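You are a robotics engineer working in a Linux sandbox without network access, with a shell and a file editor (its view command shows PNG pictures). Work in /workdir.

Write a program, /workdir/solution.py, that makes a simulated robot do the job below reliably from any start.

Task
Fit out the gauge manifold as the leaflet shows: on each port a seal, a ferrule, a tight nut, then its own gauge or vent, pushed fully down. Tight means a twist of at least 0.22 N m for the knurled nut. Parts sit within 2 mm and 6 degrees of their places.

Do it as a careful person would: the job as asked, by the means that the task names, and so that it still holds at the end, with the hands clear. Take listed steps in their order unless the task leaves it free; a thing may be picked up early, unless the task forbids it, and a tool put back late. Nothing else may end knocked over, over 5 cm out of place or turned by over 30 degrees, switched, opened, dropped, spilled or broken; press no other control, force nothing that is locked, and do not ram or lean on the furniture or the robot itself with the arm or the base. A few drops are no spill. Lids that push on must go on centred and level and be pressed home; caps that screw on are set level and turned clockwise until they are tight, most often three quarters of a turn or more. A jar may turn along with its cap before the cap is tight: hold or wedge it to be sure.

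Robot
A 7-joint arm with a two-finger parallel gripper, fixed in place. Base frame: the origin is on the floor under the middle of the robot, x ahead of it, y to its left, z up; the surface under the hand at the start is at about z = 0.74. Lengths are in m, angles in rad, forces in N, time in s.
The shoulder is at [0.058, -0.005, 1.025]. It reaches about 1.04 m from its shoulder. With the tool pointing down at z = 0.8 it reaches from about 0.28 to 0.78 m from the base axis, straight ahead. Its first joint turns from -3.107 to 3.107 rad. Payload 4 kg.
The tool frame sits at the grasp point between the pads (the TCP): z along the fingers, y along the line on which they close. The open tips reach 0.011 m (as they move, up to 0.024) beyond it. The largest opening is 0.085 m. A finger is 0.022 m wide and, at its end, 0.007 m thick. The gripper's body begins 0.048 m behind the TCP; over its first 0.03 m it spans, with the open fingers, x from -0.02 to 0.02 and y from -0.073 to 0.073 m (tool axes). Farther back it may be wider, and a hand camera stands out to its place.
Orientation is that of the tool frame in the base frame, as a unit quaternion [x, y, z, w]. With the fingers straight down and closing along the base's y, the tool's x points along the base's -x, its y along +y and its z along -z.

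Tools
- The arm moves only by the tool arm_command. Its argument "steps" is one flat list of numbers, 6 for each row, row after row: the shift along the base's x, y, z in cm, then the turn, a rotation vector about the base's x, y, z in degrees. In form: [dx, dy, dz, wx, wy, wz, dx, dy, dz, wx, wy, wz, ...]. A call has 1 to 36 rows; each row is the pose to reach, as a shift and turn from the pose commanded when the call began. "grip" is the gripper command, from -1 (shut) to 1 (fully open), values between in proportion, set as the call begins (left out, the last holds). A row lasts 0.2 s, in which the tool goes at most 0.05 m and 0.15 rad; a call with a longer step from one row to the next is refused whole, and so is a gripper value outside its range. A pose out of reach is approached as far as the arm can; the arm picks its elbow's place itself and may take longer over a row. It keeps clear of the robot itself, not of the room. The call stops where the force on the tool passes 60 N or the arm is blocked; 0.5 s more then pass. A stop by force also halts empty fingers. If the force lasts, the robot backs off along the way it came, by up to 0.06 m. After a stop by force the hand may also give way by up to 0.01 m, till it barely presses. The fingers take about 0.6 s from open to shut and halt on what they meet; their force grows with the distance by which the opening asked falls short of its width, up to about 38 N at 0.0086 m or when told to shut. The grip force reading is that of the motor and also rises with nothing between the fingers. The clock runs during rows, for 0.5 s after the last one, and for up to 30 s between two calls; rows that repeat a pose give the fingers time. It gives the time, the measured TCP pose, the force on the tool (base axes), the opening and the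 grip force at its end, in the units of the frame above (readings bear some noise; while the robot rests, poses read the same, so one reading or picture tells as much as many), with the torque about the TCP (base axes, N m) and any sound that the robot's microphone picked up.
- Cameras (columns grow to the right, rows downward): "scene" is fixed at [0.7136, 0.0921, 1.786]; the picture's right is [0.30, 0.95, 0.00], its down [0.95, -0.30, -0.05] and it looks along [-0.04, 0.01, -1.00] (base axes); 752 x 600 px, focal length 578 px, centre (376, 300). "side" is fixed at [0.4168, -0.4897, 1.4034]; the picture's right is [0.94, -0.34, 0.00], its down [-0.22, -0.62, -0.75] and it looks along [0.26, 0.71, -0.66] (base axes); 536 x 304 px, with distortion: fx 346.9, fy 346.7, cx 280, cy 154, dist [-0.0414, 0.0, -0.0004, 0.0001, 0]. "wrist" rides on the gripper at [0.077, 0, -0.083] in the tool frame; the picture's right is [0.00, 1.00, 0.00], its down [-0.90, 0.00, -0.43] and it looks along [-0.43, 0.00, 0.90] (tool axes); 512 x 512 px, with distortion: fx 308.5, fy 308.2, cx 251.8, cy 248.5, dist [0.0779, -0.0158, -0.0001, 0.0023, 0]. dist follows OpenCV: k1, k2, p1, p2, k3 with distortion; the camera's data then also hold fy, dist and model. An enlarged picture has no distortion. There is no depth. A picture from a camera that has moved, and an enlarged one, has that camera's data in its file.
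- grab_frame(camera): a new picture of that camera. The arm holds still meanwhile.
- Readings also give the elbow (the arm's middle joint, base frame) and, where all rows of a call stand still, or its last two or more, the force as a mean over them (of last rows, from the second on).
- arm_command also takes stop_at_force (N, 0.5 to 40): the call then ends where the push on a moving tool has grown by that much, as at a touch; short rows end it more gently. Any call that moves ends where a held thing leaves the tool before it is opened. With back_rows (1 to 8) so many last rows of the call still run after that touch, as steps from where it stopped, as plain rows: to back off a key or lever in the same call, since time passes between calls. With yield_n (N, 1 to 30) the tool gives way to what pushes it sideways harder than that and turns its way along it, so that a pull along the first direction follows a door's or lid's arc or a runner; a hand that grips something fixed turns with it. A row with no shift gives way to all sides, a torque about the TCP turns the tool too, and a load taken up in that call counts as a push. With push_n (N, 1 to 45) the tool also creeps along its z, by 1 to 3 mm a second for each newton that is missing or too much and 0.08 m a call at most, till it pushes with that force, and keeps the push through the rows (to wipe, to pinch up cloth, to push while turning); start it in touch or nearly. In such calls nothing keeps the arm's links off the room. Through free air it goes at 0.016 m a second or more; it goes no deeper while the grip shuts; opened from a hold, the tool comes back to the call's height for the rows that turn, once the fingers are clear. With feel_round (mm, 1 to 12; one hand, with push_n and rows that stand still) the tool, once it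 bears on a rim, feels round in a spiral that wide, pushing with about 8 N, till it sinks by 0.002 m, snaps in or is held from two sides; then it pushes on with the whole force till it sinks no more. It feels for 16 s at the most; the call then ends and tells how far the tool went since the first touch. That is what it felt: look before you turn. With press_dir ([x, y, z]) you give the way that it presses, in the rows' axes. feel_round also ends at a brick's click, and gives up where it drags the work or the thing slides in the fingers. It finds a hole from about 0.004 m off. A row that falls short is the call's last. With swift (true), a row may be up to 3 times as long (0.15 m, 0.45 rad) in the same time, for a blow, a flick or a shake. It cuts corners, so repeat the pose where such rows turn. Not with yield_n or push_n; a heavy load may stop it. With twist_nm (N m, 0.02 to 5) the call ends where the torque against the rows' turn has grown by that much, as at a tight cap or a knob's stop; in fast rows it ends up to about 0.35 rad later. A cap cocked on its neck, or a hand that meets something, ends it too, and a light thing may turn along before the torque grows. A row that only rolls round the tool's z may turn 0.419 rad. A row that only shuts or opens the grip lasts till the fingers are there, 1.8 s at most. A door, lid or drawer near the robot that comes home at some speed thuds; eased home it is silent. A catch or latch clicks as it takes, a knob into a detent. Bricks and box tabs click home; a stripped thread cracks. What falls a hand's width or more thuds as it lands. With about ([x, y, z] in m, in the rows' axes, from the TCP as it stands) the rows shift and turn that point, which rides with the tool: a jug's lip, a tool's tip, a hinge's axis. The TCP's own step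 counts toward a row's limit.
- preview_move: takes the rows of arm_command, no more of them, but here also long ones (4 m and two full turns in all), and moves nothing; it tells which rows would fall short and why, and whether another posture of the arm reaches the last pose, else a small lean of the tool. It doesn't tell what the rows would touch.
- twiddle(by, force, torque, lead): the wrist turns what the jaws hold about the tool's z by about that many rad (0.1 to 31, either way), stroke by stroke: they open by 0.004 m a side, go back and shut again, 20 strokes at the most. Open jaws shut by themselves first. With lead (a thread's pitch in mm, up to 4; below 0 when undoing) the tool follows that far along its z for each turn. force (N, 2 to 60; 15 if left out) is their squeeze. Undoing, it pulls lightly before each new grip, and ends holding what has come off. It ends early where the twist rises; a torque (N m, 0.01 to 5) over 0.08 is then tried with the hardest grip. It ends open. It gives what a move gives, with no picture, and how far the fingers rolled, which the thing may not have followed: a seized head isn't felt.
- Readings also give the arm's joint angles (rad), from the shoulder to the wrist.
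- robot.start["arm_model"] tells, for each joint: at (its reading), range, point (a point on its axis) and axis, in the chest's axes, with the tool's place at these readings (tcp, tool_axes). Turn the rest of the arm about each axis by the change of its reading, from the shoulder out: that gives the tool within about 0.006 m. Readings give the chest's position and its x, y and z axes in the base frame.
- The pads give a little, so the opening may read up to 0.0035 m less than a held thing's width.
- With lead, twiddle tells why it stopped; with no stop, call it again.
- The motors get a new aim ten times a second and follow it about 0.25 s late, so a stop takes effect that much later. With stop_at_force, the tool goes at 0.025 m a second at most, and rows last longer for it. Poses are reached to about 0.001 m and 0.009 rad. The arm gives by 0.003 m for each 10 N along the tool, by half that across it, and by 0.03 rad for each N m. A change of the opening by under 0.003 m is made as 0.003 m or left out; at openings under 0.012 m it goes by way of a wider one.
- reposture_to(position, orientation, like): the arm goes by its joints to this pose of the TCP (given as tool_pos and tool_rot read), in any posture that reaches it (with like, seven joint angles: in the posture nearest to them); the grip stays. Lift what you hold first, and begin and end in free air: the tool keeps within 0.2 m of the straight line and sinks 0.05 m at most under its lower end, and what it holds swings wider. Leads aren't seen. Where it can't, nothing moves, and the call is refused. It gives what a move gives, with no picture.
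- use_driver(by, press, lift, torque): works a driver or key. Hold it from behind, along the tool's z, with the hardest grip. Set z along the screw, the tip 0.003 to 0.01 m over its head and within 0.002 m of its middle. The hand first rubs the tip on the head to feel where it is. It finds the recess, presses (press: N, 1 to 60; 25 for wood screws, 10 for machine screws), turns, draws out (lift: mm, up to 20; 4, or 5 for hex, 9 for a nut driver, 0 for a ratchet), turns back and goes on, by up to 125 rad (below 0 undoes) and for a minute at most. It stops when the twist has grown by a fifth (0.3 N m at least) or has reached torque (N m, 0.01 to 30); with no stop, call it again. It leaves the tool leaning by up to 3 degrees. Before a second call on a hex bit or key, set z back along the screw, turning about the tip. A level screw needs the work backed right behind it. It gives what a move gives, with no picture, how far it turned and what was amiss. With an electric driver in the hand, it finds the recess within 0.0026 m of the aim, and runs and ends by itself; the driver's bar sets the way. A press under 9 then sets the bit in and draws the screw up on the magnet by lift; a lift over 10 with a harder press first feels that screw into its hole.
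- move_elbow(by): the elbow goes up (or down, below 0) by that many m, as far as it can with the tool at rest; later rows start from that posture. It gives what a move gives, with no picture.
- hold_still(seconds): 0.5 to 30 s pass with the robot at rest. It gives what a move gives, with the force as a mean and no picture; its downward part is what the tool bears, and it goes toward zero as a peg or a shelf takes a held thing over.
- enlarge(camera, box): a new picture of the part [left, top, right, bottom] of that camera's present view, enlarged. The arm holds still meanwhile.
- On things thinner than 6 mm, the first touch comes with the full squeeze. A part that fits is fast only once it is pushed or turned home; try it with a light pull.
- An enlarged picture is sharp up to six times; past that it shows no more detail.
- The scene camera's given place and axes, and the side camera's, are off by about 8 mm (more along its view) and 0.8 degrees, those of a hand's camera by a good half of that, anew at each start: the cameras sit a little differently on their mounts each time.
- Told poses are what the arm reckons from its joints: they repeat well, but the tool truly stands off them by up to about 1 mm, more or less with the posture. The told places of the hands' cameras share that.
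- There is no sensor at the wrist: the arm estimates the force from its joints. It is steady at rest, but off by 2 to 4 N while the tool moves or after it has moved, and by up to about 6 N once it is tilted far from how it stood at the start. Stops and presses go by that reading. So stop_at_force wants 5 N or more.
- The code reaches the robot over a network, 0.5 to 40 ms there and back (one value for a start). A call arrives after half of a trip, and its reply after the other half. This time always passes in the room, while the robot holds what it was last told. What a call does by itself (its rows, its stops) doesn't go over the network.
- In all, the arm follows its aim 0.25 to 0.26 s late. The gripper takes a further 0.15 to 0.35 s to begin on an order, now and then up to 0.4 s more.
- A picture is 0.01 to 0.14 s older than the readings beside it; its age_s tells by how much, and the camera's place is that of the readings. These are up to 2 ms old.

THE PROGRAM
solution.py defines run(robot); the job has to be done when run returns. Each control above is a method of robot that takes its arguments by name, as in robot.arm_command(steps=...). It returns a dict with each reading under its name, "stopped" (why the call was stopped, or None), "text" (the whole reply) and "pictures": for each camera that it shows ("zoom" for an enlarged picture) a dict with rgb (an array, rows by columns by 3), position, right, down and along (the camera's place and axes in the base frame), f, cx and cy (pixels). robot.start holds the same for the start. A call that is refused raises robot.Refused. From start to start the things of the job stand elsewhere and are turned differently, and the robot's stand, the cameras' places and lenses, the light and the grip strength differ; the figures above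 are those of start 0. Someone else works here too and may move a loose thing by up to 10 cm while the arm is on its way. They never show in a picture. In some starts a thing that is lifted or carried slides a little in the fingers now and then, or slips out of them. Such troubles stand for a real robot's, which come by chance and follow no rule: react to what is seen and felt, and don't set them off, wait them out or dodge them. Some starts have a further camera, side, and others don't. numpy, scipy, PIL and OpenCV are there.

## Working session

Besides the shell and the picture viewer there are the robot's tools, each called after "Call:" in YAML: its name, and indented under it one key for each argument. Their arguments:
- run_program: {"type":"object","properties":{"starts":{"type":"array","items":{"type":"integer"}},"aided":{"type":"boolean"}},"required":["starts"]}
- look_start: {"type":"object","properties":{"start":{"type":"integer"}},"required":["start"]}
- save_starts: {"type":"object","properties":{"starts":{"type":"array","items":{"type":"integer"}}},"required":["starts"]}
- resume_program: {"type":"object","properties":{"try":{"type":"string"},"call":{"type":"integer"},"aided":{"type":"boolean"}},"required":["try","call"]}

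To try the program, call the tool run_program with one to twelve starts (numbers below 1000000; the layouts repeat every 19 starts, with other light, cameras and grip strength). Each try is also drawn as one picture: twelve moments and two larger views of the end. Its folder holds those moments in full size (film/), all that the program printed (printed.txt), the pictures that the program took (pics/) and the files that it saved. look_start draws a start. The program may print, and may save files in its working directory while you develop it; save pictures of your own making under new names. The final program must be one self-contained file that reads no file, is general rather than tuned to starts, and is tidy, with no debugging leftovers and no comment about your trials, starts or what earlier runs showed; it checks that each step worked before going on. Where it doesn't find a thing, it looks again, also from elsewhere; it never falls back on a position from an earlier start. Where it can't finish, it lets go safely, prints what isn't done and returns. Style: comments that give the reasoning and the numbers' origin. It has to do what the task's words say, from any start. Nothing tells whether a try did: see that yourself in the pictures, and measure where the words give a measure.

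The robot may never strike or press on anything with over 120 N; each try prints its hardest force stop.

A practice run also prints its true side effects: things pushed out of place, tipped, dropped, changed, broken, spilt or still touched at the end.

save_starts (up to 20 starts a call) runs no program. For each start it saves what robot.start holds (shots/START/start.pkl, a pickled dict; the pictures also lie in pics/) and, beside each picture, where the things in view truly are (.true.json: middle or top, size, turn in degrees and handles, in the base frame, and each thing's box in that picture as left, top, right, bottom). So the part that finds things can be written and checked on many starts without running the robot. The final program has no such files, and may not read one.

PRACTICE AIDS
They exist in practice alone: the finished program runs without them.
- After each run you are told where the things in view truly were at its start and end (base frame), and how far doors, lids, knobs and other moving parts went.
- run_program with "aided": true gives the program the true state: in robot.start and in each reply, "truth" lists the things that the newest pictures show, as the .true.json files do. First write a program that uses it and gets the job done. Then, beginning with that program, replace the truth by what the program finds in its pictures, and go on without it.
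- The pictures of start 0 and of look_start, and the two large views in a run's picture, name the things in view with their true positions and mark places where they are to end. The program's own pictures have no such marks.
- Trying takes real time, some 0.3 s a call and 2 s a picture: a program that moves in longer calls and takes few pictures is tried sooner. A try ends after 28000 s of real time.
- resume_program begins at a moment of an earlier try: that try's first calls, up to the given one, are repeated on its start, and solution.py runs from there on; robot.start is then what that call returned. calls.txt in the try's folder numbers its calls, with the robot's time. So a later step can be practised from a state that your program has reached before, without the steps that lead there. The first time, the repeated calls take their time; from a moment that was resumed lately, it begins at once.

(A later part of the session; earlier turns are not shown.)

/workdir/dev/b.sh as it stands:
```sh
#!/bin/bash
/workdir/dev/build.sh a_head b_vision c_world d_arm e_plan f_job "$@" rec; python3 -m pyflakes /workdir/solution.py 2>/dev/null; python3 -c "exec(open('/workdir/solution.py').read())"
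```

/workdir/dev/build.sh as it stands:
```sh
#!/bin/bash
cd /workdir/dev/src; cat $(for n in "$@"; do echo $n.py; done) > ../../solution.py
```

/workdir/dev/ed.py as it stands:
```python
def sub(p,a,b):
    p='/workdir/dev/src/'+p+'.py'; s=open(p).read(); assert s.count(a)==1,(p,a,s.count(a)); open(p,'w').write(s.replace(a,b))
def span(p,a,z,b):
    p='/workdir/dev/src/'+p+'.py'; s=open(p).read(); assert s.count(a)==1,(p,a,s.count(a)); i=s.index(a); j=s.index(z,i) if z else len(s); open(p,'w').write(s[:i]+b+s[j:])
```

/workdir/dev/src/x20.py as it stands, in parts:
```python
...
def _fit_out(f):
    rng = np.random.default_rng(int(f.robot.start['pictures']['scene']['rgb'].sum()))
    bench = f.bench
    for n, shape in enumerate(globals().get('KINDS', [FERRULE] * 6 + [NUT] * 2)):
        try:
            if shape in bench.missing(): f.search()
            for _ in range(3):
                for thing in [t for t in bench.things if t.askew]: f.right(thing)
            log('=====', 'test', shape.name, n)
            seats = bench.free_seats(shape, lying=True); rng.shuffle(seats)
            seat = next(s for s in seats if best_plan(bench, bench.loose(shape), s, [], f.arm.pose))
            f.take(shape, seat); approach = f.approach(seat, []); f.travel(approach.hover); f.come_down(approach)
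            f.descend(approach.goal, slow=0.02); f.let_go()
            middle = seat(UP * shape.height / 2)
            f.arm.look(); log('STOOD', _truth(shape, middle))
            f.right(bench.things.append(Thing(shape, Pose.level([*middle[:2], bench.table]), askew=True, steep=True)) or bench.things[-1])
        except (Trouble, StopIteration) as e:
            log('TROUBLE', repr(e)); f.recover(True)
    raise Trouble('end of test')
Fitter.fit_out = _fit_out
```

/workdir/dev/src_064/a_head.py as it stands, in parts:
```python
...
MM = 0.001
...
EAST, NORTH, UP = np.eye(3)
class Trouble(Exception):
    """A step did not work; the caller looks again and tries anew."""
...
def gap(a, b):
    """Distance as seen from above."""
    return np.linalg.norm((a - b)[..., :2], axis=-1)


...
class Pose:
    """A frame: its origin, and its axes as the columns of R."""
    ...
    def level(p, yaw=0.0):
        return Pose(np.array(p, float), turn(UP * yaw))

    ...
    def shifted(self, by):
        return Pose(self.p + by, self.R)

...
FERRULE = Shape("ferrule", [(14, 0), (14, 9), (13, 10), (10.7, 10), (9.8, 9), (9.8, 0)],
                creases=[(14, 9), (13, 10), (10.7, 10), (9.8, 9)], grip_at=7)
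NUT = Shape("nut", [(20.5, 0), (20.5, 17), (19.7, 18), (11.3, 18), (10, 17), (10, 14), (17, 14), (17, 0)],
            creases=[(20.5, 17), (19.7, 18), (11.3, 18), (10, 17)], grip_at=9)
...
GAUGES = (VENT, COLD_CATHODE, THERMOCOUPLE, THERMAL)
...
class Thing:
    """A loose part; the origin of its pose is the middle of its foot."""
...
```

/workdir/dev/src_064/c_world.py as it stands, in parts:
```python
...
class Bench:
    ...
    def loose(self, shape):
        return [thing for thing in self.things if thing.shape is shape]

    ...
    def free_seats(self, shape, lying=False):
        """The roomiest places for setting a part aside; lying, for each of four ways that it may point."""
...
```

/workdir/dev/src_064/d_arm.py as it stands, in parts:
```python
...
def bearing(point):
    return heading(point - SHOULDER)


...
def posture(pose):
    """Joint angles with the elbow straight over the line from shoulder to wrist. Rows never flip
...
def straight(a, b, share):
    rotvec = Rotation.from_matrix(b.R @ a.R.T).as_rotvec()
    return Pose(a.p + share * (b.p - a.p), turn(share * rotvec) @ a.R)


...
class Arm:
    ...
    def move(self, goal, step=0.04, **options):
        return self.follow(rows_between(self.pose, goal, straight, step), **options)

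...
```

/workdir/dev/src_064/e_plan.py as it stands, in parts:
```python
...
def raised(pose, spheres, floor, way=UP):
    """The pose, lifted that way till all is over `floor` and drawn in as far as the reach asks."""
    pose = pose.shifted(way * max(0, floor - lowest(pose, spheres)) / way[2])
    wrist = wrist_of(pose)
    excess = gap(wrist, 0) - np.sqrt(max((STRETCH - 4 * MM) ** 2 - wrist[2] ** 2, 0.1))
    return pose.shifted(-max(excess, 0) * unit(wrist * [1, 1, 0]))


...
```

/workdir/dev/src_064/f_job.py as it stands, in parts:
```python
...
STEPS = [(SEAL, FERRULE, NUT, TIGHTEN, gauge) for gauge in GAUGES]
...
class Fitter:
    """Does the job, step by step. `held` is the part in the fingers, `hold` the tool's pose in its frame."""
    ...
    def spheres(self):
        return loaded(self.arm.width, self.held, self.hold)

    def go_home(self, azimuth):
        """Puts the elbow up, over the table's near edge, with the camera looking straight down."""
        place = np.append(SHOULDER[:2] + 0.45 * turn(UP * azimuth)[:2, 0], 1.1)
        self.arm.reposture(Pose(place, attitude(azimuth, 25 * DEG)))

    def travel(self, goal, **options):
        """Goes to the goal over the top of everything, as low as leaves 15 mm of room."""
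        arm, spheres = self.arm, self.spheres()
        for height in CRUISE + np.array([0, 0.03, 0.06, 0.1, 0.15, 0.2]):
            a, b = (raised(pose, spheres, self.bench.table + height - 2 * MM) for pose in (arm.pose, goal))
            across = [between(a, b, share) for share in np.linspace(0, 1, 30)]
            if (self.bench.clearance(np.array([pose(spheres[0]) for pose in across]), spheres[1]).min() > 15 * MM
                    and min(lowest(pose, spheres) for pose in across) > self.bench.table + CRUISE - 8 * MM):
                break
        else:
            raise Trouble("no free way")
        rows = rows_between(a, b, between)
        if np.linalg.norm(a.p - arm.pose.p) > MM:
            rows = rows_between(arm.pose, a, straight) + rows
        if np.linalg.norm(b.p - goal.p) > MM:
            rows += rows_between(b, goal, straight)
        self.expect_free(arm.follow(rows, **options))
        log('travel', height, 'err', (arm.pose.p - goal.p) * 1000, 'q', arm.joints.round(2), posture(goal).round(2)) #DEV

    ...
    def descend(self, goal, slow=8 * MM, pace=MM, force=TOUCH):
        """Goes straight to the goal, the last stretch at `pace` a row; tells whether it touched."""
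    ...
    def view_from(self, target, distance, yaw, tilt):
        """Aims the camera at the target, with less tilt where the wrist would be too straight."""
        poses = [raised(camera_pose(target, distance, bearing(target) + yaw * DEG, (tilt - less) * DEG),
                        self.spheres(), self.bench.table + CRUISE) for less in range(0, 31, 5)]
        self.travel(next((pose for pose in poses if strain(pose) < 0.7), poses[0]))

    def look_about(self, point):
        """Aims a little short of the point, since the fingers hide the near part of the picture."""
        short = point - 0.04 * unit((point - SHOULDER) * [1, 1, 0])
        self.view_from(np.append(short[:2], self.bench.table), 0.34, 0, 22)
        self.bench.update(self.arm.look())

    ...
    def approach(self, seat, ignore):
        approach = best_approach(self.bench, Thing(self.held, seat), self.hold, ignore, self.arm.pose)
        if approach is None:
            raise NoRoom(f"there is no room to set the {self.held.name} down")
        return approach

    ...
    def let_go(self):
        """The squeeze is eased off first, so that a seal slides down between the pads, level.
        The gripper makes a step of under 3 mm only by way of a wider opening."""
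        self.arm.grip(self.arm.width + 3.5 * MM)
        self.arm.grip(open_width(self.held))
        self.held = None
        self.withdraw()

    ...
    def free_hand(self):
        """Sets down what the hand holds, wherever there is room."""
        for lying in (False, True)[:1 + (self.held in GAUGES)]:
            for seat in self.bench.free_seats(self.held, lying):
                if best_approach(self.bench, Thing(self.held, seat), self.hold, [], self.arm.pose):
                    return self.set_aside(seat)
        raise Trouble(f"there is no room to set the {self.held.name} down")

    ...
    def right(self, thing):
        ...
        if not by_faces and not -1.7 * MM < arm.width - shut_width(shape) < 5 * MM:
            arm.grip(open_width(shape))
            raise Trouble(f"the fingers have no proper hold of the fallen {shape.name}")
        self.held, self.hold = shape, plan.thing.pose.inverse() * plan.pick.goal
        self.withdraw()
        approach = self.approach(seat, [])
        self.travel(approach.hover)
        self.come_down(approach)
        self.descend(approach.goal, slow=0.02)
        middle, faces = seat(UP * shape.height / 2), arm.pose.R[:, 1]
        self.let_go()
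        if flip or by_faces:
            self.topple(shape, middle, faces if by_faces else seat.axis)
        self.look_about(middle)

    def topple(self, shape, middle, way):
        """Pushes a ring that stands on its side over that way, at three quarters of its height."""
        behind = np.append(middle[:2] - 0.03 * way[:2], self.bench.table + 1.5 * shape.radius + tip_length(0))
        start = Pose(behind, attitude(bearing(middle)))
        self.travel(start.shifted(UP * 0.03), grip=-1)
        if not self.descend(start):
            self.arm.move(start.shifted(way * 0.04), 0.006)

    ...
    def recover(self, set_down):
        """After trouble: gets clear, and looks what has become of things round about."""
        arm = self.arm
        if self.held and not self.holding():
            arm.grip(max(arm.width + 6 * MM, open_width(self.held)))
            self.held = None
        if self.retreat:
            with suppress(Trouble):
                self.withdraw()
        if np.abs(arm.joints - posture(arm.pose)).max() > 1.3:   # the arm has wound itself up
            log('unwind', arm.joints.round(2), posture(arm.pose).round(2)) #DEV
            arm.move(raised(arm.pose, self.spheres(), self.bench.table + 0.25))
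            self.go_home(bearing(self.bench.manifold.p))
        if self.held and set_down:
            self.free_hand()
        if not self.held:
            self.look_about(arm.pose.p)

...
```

```bash
cd /workdir; cat > dev/t39.py <<'E'
import re,sys,glob,numpy as np
for pat in sys.argv[1:]:
  for d in sorted(glob.glob(f'runs/{pat}*')):
    try: L=open(d+'/log.txt').read().split('\n')
    except: continue
    D=[]
    for l in L:
        m=re.match(r'\[(\d+)\] travel .* q \[(.*?)\] \[(.*?)\]',l)
        if m:
            q,p=(np.array(m[i].split(),float) for i in (2,3)); D.append((int(m[1]),*np.abs(q-p),p[1],q[1]))
    D=np.array(D)
    print(d,len(D),'max dev',D[:,1:8].max(0).round(2),'n>1.3',(D[:,1:8].max(1)>1.3).sum(),'min lift',D[:,8].min(),D[:,9].min())
E
python3 dev/t39.py 063 066 058; grep travel runs/066_start14/log.txt | awk '{n=substr($1,2,length($1)-2)+0; if(n>=215&&n<=346) print}' | sed 's/err.*q//' | cut -c1-150 | head -70
```

```text
runs/063_start1006 75 max dev [0.52 0.2  1.02 0.03 1.07 0.28 0.85] n>1.3 0 min lift 0.16 0.16
runs/063_start157 81 max dev [0.51 0.21 1.08 0.23 1.11 0.29 0.82] n>1.3 0 min lift 0.01 0.01
runs/063_start171 85 max dev [0.51 0.22 1.06 0.16 0.93 0.29 0.7 ] n>1.3 0 min lift -0.0 0.0
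runs/063_start172 69 max dev [0.56 0.26 1.11 0.03 0.87 0.33 0.68] n>1.3 0 min lift -0.12 -0.12
runs/063_start173 75 max dev [0.51 0.22 1.53 0.03 2.02 0.54 1.4 ] n>1.3 2 min lift -0.16 -0.16
runs/063_start175 77 max dev [0.65 0.34 1.22 0.03 0.93 0.32 0.66] n>1.3 0 min lift -0.07 -0.08
runs/063_start176 72 max dev [0.55 0.23 1.04 0.2  1.06 0.3  0.85] n>1.3 0 min lift 0.01 0.01
runs/063_start177 74 max dev [0.75 0.21 1.1  0.03 0.91 0.6  0.68] n>1.3 0 min lift 0.01 0.0
runs/063_start178 72 max dev [0.64 0.23 1.09 0.26 1.14 0.53 0.95] n>1.3 0 min lift 0.0 0.0
runs/063_start179 74 max dev [0.59 0.28 1.12 0.03 0.97 0.34 0.83] n>1.3 0 min lift -0.05 -0.06
runs/063_start180 68 max dev [0.47 0.22 1.11 0.02 0.93 0.27 0.67] n>1.3 0 min lift 0.16 0.16
runs/063_start181 70 max dev [0.52 0.21 1.07 0.03 1.05 0.28 0.83] n>1.3 0 min lift -0.02 -0.02
runs/066_start12 95 max dev [0.6  0.23 1.   0.03 0.99 0.34 0.85] n>1.3 0 min lift -0.15 -0.18
runs/066_start14 164 max dev [2.82 2.33 2.27 0.03 1.85 0.39 1.16] n>1.3 15 min lift -0.07 -1.4
runs/066_start5 28 max dev [0.56 0.22 0.98 0.03 1.23 0.31 0.85] n>1.3 0 min lift -0.02 -0.02
runs/066_start9 93 max dev [0.55 0.17 1.01 0.03 0.78 0.26 0.56] n>1.3 0 min lift -0.15 -0.16
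runs/058_start1006 91 max dev [0.69 0.22 1.03 0.02 1.11 0.28 0.87] n>1.3 0 min lift -0.01 0.01
runs/058_start153 67 max dev [0.5  0.25 1.09 0.03 0.87 0.3  0.54] n>1.3 0 min lift -0.11 -0.13
runs/058_start154 75 max dev [0.67 0.35 1.55 0.03 2.04 0.53 1.42] n>1.3 3 min lift 0.01 0.01
runs/058_start155 82 max dev [0.74 0.21 1.   0.02 0.81 0.29 0.6 ] n>1.3 0 min lift -0.01 0.01
runs/058_start156 70 max dev [0.61 0.31 1.17 0.03 0.9  0.37 0.78] n>1.3 0 min lift -0.07 -0.07
runs/058_start157 102 max dev [0.56 0.23 1.07 0.29 1.13 0.3  0.92] n>1.3 0 min lift 0.01 0.01
runs/058_start158 71 max dev [0.74 0.23 1.09 0.03 0.86 0.58 0.69] n>1.3 0 min lift 0.01 0.01
runs/058_start159 70 max dev [0.65 0.2  1.01 0.25 1.23 0.54 1.03] n>1.3 0 min lift 0.01 0.0
runs/058_start160 73 max dev [0.65 0.27 1.11 0.04 0.86 0.25 0.57] n>1.3 0 min lift -0.06 -0.07
runs/058_start161 70 max dev [0.52 0.24 1.16 0.02 1.04 0.29 0.81] n>1.3 0 min lift 0.16 0.16
runs/058_start162 68 max dev [0.46 0.18 1.04 0.02 0.9  0.27 0.65] n>1.3 0 min lift -0.02 -0.02
runs/058_start163 68 max dev [0.68 0.29 1.15 0.03 0.89 0.33 0.63] n>1.3 0 min lift -0.07 -0.08
[217] travel 0.125  [ 0.86 -0.05  0.94  2.23  0.09  0.56 -0.08] [-0.09 -0.01  0.    2.21 -0.    0.56  0.  ]
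[219] travel 0.125  [ 0.43  0.69  0.66  1.22 -0.54  1.    0.34] [ 0.09  0.64  0.    1.2   0.    0.92 -0.  ]
[221] travel 0.125  [ 0.17  0.56  0.79  1.48 -0.57  0.91  0.43] [-0.31  0.49  0.    1.46 -0.    0.81  0.  ]
[223] travel 0.125  [ 0.82  0.69  0.56  1.17 -0.46  1.    0.28] [ 0.54  0.66  0.    1.16  0.    0.94 -0.  ]
[225] travel 0.125  [ 0.8   0.2   0.8   1.95 -0.29  0.68  0.28] [ 0.13  0.17  0.    1.92 -0.    0.66 -0.  ]
[227] travel 0.125  [ 1.15  0.07  0.55  2.06 -0.07  0.65  0.08] [ 0.65  0.07  0.    2.05 -0.    0.64  0.  ]
[229] travel 0.125  [ 0.67 -0.18  0.93  2.22  0.3   0.66 -0.3 ] [-0.38 -0.07  0.    2.19  0.    0.64 -0.  ]
[231] travel 0.125  [-0.2   1.03  0.5   0.44 -0.8   1.62  1.3 ] [-0.3   1.02  0.    0.44 -0.36  1.55  1.2 ]
[233] travel 0.125  [ 0.64  1.07  0.98  0.47 -0.52  1.56 -0.97] [ 0.45  1.02  0.    0.44  0.36  1.55 -1.2 ]
[235] travel 0.125  [ 0.72  1.04  0.69  0.46 -0.64  1.35  0.16] [ 0.58  1.02  0.    0.44  0.    1.3  -0.  ]
[237] travel 0.125  [ 1.34  0.44  0.7   1.63 -0.45  0.82  0.38] [ 0.87  0.39  0.    1.62 -0.    0.75 -0.  ]
[239] travel 0.125  [ 1.24 -0.17  0.93  2.18  0.24  0.78 -0.25] [ 0.19 -0.07  0.    2.15  0.    0.76 -0.  ]
[241] travel 0.125  [ 0.2   0.4   1.13  1.83 -0.63  0.82  0.58] [-0.61  0.26  0.    1.81 -0.    0.69 -0.  ]
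[243] travel 0.125  [-0.21  1.01  0.86  0.6  -0.8   1.33  0.23] [-0.42  0.96  0.    0.57 -0.    1.23  0.  ]
[245] travel 0.125  [ 0.51  0.73  0.85  1.22 -0.7   1.06  0.44] [ 0.09  0.64  0.    1.2   0.    0.92 -0.  ]
[252] travel 0.125  [ 0.26  0.62  0.96  1.48 -0.71  0.98  0.53] [-0.31  0.49  0.    1.46 -0.    0.81  0.  ]
[259] travel 0.125  [ 0.92  0.73  0.78  1.19 -0.64  1.04  0.39] [ 0.54  0.66  0.    1.16  0.    0.94 -0.  ]
[266] travel 0.125  [ 0.98  0.26  1.06  1.95 -0.43  0.72  0.42] [ 0.13  0.17  0.    1.92 -0.    0.66 -0.  ]
[273] travel 0.125  [ 1.5   0.08  0.93  2.07 -0.13  0.65  0.14] [ 0.65  0.07  0.    2.05 -0.    0.64  0.  ]
[280] travel 0.125  [ 0.88 -0.24  1.08  2.21  0.42  0.7  -0.44] [-0.38 -0.07  0.    2.19  0.    0.64 -0.  ]
[287] travel 0.125  [ 2.32 -0.5   2.16  2.08  0.79  0.63 -0.71] [-0.05  0.34  0.    2.06 -0.    0.48  0.  ]
[289] travel 0.125  [ 2.36 -0.77  2.    1.77  0.78  1.13 -0.09] [-0.06  0.5   0.    1.74 -0.    0.9   0.59]
[294] travel 0.125  [ 2.81 -0.75  2.06  1.74  0.74  1.11 -0.46] [ 0.36  0.51  0.    1.72 -0.    0.92  0.16]
[300] travel 0.125  [ 2.96 -0.83  2.22  1.83  0.84  0.92 -0.77] [ 0.43  0.63  0.    1.81 -0.    0.7  -0.07]
[305] travel 0.125  [ 2.17 -0.24  1.64  2.17  0.5   0.62 -0.48] [ 0.36  0.06  0.    2.14  0.    0.56 -0.  ]
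[307] travel 0.125  [ 2.76 -1.23  2.27  0.9   0.13  1.81 -0.97] [-0.06  1.1   0.    0.87 -0.5   1.89 -0.61]
[314] travel 0.125  [ 2.16 -1.4   1.56  1.29  0.73  1.44  1.31] [-0.42  0.87  0.    1.27 -0.63  1.4   2.26]
[321] travel 0.125  [ 2.5  -0.59  2.23  1.96  0.91  0.61 -0.77] [0.04 0.43 0.   1.94 0.   0.42 0.  ]
[323] travel 0.125  [ 2.65 -0.83  2.22  1.48  0.68  1.18 -0.5 ] [ 0.05  0.65  0.    1.45 -0.    1.04 -0.01]
[328] travel 0.125  [ 2.84 -0.71  2.15  1.74  0.67  1.06 -0.75] [ 0.36  0.51  0.    1.72 -0.    0.92 -0.19]
[334] travel 0.125  [ 2.97 -0.84  2.24  1.79  0.81  0.93 -0.73] [ 0.43  0.65  0.    1.77 -0.    0.72 -0.06]
[339] travel 0.125  [ 2.16 -0.23  1.65  2.16  0.48  0.62 -0.45] [ 0.36  0.06  0.    2.14  0.    0.56 -0.  ]
[341] travel 0.125  [ 2.74 -0.79  2.19  1.22  0.79  1.08 -0.45] [ 0.09  0.64  0.    1.2   0.    0.92 -0.  ]
[343] travel 0.125  [ 2.26 -0.63  2.23  1.48  0.68  0.93 -0.46] [-0.31  0.49  0.    1.46 -0.    0.81  0.  ]
```

```bash
cd /workdir; python3 - <<'E'
import sys; sys.path.insert(0,'dev')
from ed import sub
sub('f_job', '''        self.descend(approach.goal, slow=0.02)
        middle, faces = seat(UP * shape.height / 2), arm.pose.R[:, 1]
        self.let_go()
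        if flip or by_faces:
            self.topple(shape, middle, faces if by_faces else seat.axis)
        self.look_about(middle)
''', '''        self.descend(approach.goal, slow=0.02)
        arm.move(arm.pose.shifted(UP * MM))   # pressed on the table, a ring on its side shoots off when let go
        middle, faces = seat(UP * shape.height / 2), arm.pose.R[:, 1]
        self.let_go()
        if flip or by_faces:
            self.topple(shape, middle, faces if by_faces else seat.axis)
        self.look_about(middle)
        if all(gap(other.middle, middle) > 0.06 for other in self.bench.loose(shape)):
            self.bench.things.append(Thing(shape, Pose.level([*middle[:2], self.bench.table]), askew=True))
''')
sub('f_job', '''        if np.abs(arm.joints - posture(arm.pose)).max() > 1.3:   # the arm has wound itself up
            log('unwind', arm.joints.round(2), posture(arm.pose).round(2)) #DEV
            arm.move(raised(arm.pose, self.spheres(), self.bench.table + 0.25))
            self.go_home(bearing(self.bench.manifold.p))
''', '''        self.unwind(joints=range(7))
''')
sub('f_job', '''    def travel(self, goal, **options):
''', '''    def unwind(self, joints):
        """Goes home if the arm has wound up one of these joints; the elbow's usual swing is 1.1 rad."""
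        arm = self.arm
        if np.abs(arm.joints - posture(arm.pose))[joints].max() > 1.3:
            log('unwind', arm.joints.round(2), posture(arm.pose).round(2)) #DEV
            arm.move(raised(arm.pose, self.spheres(), self.bench.table + 0.25))
            self.go_home(bearing(self.bench.manifold.p))

    def travel(self, goal, **options):
''')
sub('f_job', '''        """Aims the camera at the target, with less tilt where the wrist would be too straight."""
''', '''        """Aims the camera at the target, with less tilt where the wrist would be too straight."""
        self.unwind(joints=[0])   # a view close to the base can swing the first joint half a turn round
''')
sub('f_job', '''        """Sets down what the hand holds, wherever there is room."""
        for lying in (False, True)[:1 + (self.held in GAUGES)]:
            for seat in self.bench.free_seats(self.held, lying):
''', '''        """Sets down what the hand holds, wherever there is room; a little high if the tips stand out."""
        for high, lying in itertools.product((0, 4 * MM), (False, True)[:1 + (self.held in GAUGES)]):
            for seat in (seat.shifted(UP * high) for seat in self.bench.free_seats(self.held, lying)):
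''')
E
python3 - <<'E'
import re
s=open('/workdir/dev/src/x20.py').read()
s=s.replace("log('TROUBLE', repr(e)); f.recover(True)","log('TROUBLE', repr(e))\n            for _ in range(2):\n                with suppress(Trouble): f.recover(True); break")
s=s.replace("    raise Trouble('end of test')\n","    f.done = {(s, p) for p, steps in enumerate(STEPS) for s in steps}; Fitter.fit_out = lambda f: None\n")
s=s.replace("[FERRULE] * 6 + [NUT] * 2","[FERRULE] * 9 + [NUT] * 2")
open('/workdir/dev/src/x20.py','w').write(s)
E
python3 -c "
import numpy as np; print(np.arange(7.)[range(7)], np.arange(7.)[[0]])"; dev/b.sh x20
```

```text
[0. 1. 2. 3. 4. 5. 6.] [0.]
```

Call:
run_program:
  starts: [12,5,9,14]
  aided: true

```text
start 12: the program ran to its end; ended at 1038 s after 410 calls; force stops 0; side effects: none; picture: runs/067_start12/film.png
truly, at the start (base frame, m): rubber seal middle [0.729, -0.082, 0.757], turned -74.0 degrees; brass ferrule middle [0.543, 0.226, 0.745], turned -26.0 degrees; thermal gauge middle [0.398, 0.524, 0.76], turned -121.0 degrees; rubber seal middle [0.712, -0.024, 0.757], turned -74.0 degrees; brass ferrule middle [0.695, 0.172, 0.745], turned 153.0 degrees; thermocouple gauge middle [0.373, 0.459, 0.793], turned -63.0 degrees; rubber seal middle [0.671, -0.098, 0.757], turned -74.0 degrees; brass ferrule middle [0.667, 0.41, 0.745], turned 112.0 degrees; cold cathode gauge middle [0.476, 0.417, 0.765], turned -116.0 degrees; rubber seal middle [0.655, -0.04, 0.757], turned -74.0 degrees; brass ferrule middle [0.455, 0.185, 0.745], turned 35.0 degrees; vent fitting middle [0.344, 0.621, 0.754], turned -162.0 degrees; knurled nut middle [0.517, 0.043, 0.749], turned -105.0 degrees; knurled nut middle [0.411, 0.349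, 0.749], turned -148.0 degrees; knurled nut middle [0.651, 0.093, 0.749], turned -177.0 degrees; knurled nut middle [0.436, -0.048, 0.749], turned -61.0 degrees
truly, at the end (base frame, m): 
calls 410 wall 1340

start 5: the program ran to its end; ended at 1107 s after 410 calls; force stops 0; side effects: none; picture: runs/067_start5/film.png
truly, at the start (base frame, m): rubber seal middle [0.684, -0.02, 0.757], turned -67.0 degrees; brass ferrule middle [0.518, 0.404, 0.745], turned -134.0 degrees; thermal gauge middle [0.5, 0.313, 0.794], turned -74.0 degrees; rubber seal middle [0.661, 0.035, 0.757], turned -67.0 degrees; brass ferrule middle [0.674, 0.223, 0.745], turned -33.0 degrees; thermocouple gauge middle [0.731, 0.253, 0.793], turned -19.0 degrees; rubber seal middle [0.629, -0.044, 0.757], turned -67.0 degrees; brass ferrule middle [0.61, 0.686, 0.745], turned 123.0 degrees; cold cathode gauge middle [0.484, 0.513, 0.795], turned -116.0 degrees; rubber seal middle [0.605, 0.011, 0.757], turned -67.0 degrees; brass ferrule middle [0.755, 0.587, 0.745], turned -171.0 degrees; vent fitting middle [0.421, 0.324, 0.786], turned 111.0 degrees; knurled nut middle [0.686, 0.116, 0.749], turned -146.0 degrees; knurled nut middle [0.517, -0.073, 0.749], turned 29.0 degrees; knurled nut middle [0.477, 0.194, 0.749], turned -145.0 degrees; knurled nut middle [0.692, -0.133, 0.749], turned 149.0 degrees
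truly, at the end (base frame, m): 
calls 410 wall 1443

start 9: the program ran to its end; ended at 799 s after 310 calls; force stops 0; side effects: none; picture: runs/067_start9/film.png
truly, at the start (base frame, m): rubber seal middle [0.732, -0.23, 0.757], turned -77.0 degrees; brass ferrule middle [0.6, 0.011, 0.745], turned -89.0 degrees; thermal gauge middle [0.693, 0.35, 0.794], turned -173.0 degrees; rubber seal middle [0.719, -0.171, 0.757], turned -77.0 degrees; brass ferrule middle [0.754, 0.297, 0.745], turned 123.0 degrees; thermocouple gauge middle [0.493, 0.288, 0.793], turned -170.0 degrees; rubber seal middle [0.674, -0.243, 0.757], turned -77.0 degrees; brass ferrule middle [0.768, 0.156, 0.745], turned -41.0 degrees; cold cathode gauge middle [0.869, 0.441, 0.795], turned -90.0 degrees; rubber seal middle [0.66, -0.185, 0.757], turned -77.0 degrees; brass ferrule middle [0.631, 0.287, 0.745], turned -85.0 degrees; vent fitting middle [0.599, 0.372, 0.786], turned 10.0 degrees; knurled nut middle [0.546, 0.016, 0.749], turned 11.0 degrees; knurled nut middle [0.507, -0.142, 0.749], turned 40.0 degrees; knurled nut middle [0.562, -0.058, 0.749], turned 20.0 degrees; knurled nut middle [0.755, -0.064, 0.749], turned -35.0 degrees
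truly, at the end (base frame, m): rubber seal middle [0.732, -0.23, 0.757], turned -77.0 degrees; brass ferrule middle [0.489, 0.129, 0.745], turned 148.0 degrees; thermal gauge middle [0.693, 0.35, 0.794], turned -173.0 degrees; rubber seal middle [0.719, -0.171, 0.757], turned -77.0 degrees; brass ferrule middle [0.754, 0.297, 0.745], turned 123.0 degrees; thermocouple gauge middle [0.493, 0.288, 0.793], turned -170.0 degrees; rubber seal middle [0.674, -0.243, 0.757], turned -77.0 degrees; brass ferrule middle [0.768, 0.156, 0.745], turned -41.0 degrees; cold cathode gauge middle [0.869, 0.441, 0.795], turned -90.0 degrees; rubber seal middle [0.66, -0.185, 0.757], turned -77.0 degrees; brass ferrule middle [0.631, 0.287, 0.745], turned -85.0 degrees; vent fitting middle [0.599, 0.372, 0.786], turned 10.0 degrees; knurled nut middle [0.546, 0.016, 0.749], turned 11.0 degrees; knurled nut middle [0.507, -0.142, 0.749], turned 40.0 degrees; knurled nut middle [0.506, 0.391, 0.749], turned 16.0 degrees; knurled nut middle [0.755, -0.064, 0.749], turned -35.0 degrees
calls 310 wall 992

start 14: the program ran to its end; ended at 1002 s after 383 calls; force stops 0; side effects: none; picture: runs/067_start14/film.png
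truly, at the start (base frame, m): rubber seal middle [0.627, -0.187, 0.757], turned -93.0 degrees; brass ferrule middle [0.568, 0.089, 0.745], turned 124.0 degrees; thermal gauge middle [0.545, 0.254, 0.794], turned -43.0 degrees; rubber seal middle [0.63, -0.127, 0.757], turned -93.0 degrees; brass ferrule middle [0.519, 0.056, 0.745], turned 5.0 degrees; thermocouple gauge middle [0.558, 0.423, 0.793], turned -57.0 degrees; rubber seal middle [0.567, -0.184, 0.757], turned -93.0 degrees; brass ferrule middle [0.581, 0.349, 0.745], turned -104.0 degrees; cold cathode gauge middle [0.749, 0.149, 0.795], turned -83.0 degrees; rubber seal middle [0.57, -0.124, 0.757], turned -93.0 degrees; brass ferrule middle [0.854, 0.237, 0.745], turned -164.0 degrees; vent fitting middle [0.639, 0.261, 0.786], turned 131.0 degrees; knurled nut middle [0.493, -0.151, 0.749], turned 15.0 degrees; knurled nut middle [0.47, -0.275, 0.749], turned 122.0 degrees; knurled nut middle [0.75, -0.144, 0.749], turned 36.0 degrees; knurled nut middle [0.561, -0.261, 0.749], turned -123.0 degrees
truly, at the end (base frame, m): 
calls 383 wall 1261
```

```bash
cd /workdir; cp dev/solution_064.py solution.py; for s in 12 5 9 14; do echo "## $s"; grep -E "TOPPLE|TROUBLE|unwind|STOP" runs/067_start$s/log.txt | sed 's/array//; s/TOPPLE//' | cut -c1-150; done
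```

```text
## 12
[67]  before ferrule [0.4255 0.2204 0.7453] [ 0.17 -0.99  0.  ] rel -111 (([25.,  5.,  9.]), 'tilt', 90)
[72]  after ferrule (([25.,  5.,  9.]), 'tilt', 90)
[88]  before ferrule [0.4255 0.2204 0.7453] [ 0.17 -0.99 -0.  ] rel -111 (([-2., -0.,  9.]), 'tilt', 90)
[93]  after ferrule (([  1., -19.,  -0.]), 'tilt', 0)
[123]  before ferrule [0.4255 0.2204 0.7453] [ 0.5  -0.87  0.  ] rel -91 (([1., 1., 9.]), 'tilt', 90)
[128]  after ferrule (([ 10., -14.,  -0.]), 'tilt', 0)
[158]  before ferrule [0.4255 0.2204 0.7453] [ 0.5  -0.87  0.  ] rel -91 (([2., 2., 9.]), 'tilt', 90)
[163]  after ferrule (([ 13., -14.,  -0.]), 'tilt', 0)
[193]  before ferrule [0.4255 0.2204 0.7453] [ 0.17 -0.99 -0.  ] rel -111 (([ 1., -0.,  9.]), 'tilt', 90)
[198]  after ferrule (([  5., -18.,  -0.]), 'tilt', 0)
[207] TROUBLE NoRoom('there is no room to set the ferrule down')
[223] TROUBLE NoRoom('there is no room to set the ferrule down')
[223] unwind [-0.68  1.35 -1.35  1.22  0.48  0.99  1.21] [-0.2   0.94  0.    1.24 -0.96  1.21  2.08]
[262]  before ferrule [0.4653 0.1203 0.7453] [ 0.64 -0.77  0.  ] rel -66 (([6., 5., 9.]), 'tilt', 90)
[267]  after ferrule (([27., -6., -0.]), 'tilt', 0)
[297]  before ferrule [0.4856 0.2802 0.7453] [ 0.5  -0.87 -0.  ] rel -94 (([ 2., -0.,  8.]), 'tilt', 90)
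[302]  after ferrule (([ 12., -17.,  -0.]), 'tilt', 180)
[332]  before ferrule [0.4856 0.2802 0.7453] [ 0.64 -0.77 -0.  ] rel -83 (([1., 1., 9.]), 'tilt', 90)
[337]  after ferrule (([ 13., -13.,  -0.]), 'tilt', 0)
[367]  before nut [0.4257 0.3204 0.7493] [ 0.64 -0.76  0.  ] rel -91 (([-19., -15.,  12.]), 'tilt', 90)
[372]  after nut []
[402]  before nut [0.4653 0.1203 0.7493] [ 0.34 -0.94  0.  ] rel -87 []
[407]  after nut []
## 5
[69]  before ferrule [0.4953 0.0798 0.7452] [ 0.17 -0.99 -0.  ] rel -91 (([ 2., -1.,  9.]), 'tilt', 90)
[74]  after ferrule (([  5., -19.,  -0.]), 'tilt', 180)
[104]  before ferrule [0.436  0.4199 0.7452] [ 0.5  -0.87 -0.  ] rel -108 (([-0.,  0.,  9.]), 'tilt', 90)
[109]  after ferrule (([ 10., -17.,  -0.]), 'tilt', 0)
[118] TROUBLE NoRoom('there is no room to set the ferrule down')
[155]  before ferrule [0.436  0.4199 0.7452] [1. 0. 0.] rel -48 (([-0.,  1.,  9.]), 'tilt', 90)
[160]  after ferrule (([18., -1., -0.]), 'tilt', 180)
[190]  before ferrule [0.436  0.4199 0.7452] [ 0.5  -0.86 -0.  ] rel -108 (([-11.,  -6.,   9.]), 'tilt', 90)
[195]  after ferrule []
[225]  before ferrule [0.436  0.4199 0.7452] [ 0.5  -0.87  0.  ] rel -108 (([1., 0., 9.]), 'tilt', 90)
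[230]  after ferrule []
[260]  before ferrule [0.436  0.4199 0.7452] [ 0.5  -0.87 -0.  ] rel -108 (([-2., -2.,  9.]), 'tilt', 90)
[265]  after ferrule []
[295]  before ferrule [0.436  0.4199 0.7452] [ 0.5  -0.86  0.  ] rel -108 (([-8., -5.,  9.]), 'tilt', 90)
[300]  after ferrule (([  2., -20.,  -0.]), 'tilt', 180)
[330]  before ferrule [0.436  0.4199 0.7452] [ 0.5  -0.87  0.  ] rel -108 (([2., 1., 9.]), 'tilt', 90)
[335]  after ferrule (([ 22., -21.,  -0.]), 'tilt', 180)
[365]  before nut [0.5556 0.2396 0.7492] [ 0.   -1.   -0.01] rel -116 (([-22.,  -1.,  12.]), 'tilt', 90)
[370]  after nut []
[402]  before nut [ 0.4951 -0.0402  0.7492] [ 0.17 -0.98 -0.  ] rel -75 []
[407]  after nut []
## 9
[41] TROUBLE Trouble('the fingers missed the ferrule')
[89]  before ferrule [0.4858 0.1504 0.747 ] [ 0.64 -0.77  0.  ] rel -70 (([-1., -1.,  6.]), 'tilt', 90)
[94]  after ferrule (([ 10., -14.,  -2.]), 'tilt', 0)
[124]  before ferrule [0.4858 0.1504 0.747 ] [ 0.17 -0.98 -0.  ] rel -99 (([ 0., -1.,  6.]), 'tilt', 90)
[129]  after ferrule (([  1., -23.,  -2.]), 'tilt', 180)
[137] TROUBLE Trouble('the fingers missed the ferrule')
[143] TROUBLE Trouble('there is no ferrule where one seemed to be')
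[151] TROUBLE Trouble('the fingers missed the ferrule')
[177] TROUBLE Trouble('the fingers missed the ferrule')
[225]  before ferrule [0.4858 0.1504 0.747 ] [ 0.17 -0.98 -0.  ] rel -99 (([-2., -1.,  7.]), 'tilt', 90)
[230]  after ferrule (([  2., -17.,  -2.]), 'tilt', 180)
[260]  before ferrule [0.4858 0.1504 0.747 ] [ 0.18 -0.98 -0.  ] rel -99 (([-1., -1.,  7.]), 'tilt', 90)
[265]  after ferrule (([  3., -21.,  -2.]), 'tilt', 0)
[295]  before nut [0.4847 0.4104 0.751 ] [ 0.87 -0.5   0.  ] rel -74 (([-1., -2., 10.]), 'tilt', 90)
[300]  after nut (([ 21., -19.,  -2.]), 'tilt', 180)
[306] TROUBLE Trouble('the nut does not lie as it seemed to')
## 14
[40] TROUBLE NoRoom('there is no room to set the ferrule down')
[77]  before ferrule [ 0.4853 -0.0392  0.7456] [-0.64 -0.77 -0.  ] rel -125 (([ 1., -1.,  8.]), 'tilt', 90)
[82]  after ferrule (([-10., -14.,  -1.]), 'tilt', 0)
[91] TROUBLE NoRoom('there is no room to set the ferrule down')
[128]  before ferrule [0.4854 0.1608 0.7456] [-0. -1.  0.] rel -111 (([-0., -1.,  7.]), 'tilt', 90)
[133]  after ferrule (([ -0., -19.,  -1.]), 'tilt', 180)
[163]  before ferrule [ 0.4853 -0.0392  0.7456] [-0. -1. -0.] rel -85 (([2., 0., 8.]), 'tilt', 90)
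[168]  after ferrule []
[198]  before ferrule [0.4854 0.1608 0.7456] [ 0.5  -0.87  0.  ] rel -81 []
[203]  after ferrule []
[233]  before ferrule [0.4854 0.1608 0.7456] [ 0.17 -0.98 -0.  ] rel -101 []
[238]  after ferrule []
[247] TROUBLE NoRoom('there is no room to set the ferrule down')
[284]  before ferrule [0.4854 0.1608 0.7456] [ 0.5  -0.87 -0.  ] rel -81 []
[289]  after ferrule []
[319]  before nut [0.4855 0.3408 0.7496] [-0. -1. -0.] rel -129 []
[324]  after nut []
[340]  before nut [0.4855 0.3408 0.7496] [-0.18 -0.98  0.  ] rel -139 []
[345]  after nut []
[375]  before nut [0.5654 0.1208 0.7496] [ 0.5  -0.86 -0.  ] rel -73 []
[380]  after nut []
```

```bash
cd /workdir; dev/b.sh x11
```

```text
(no output)
```

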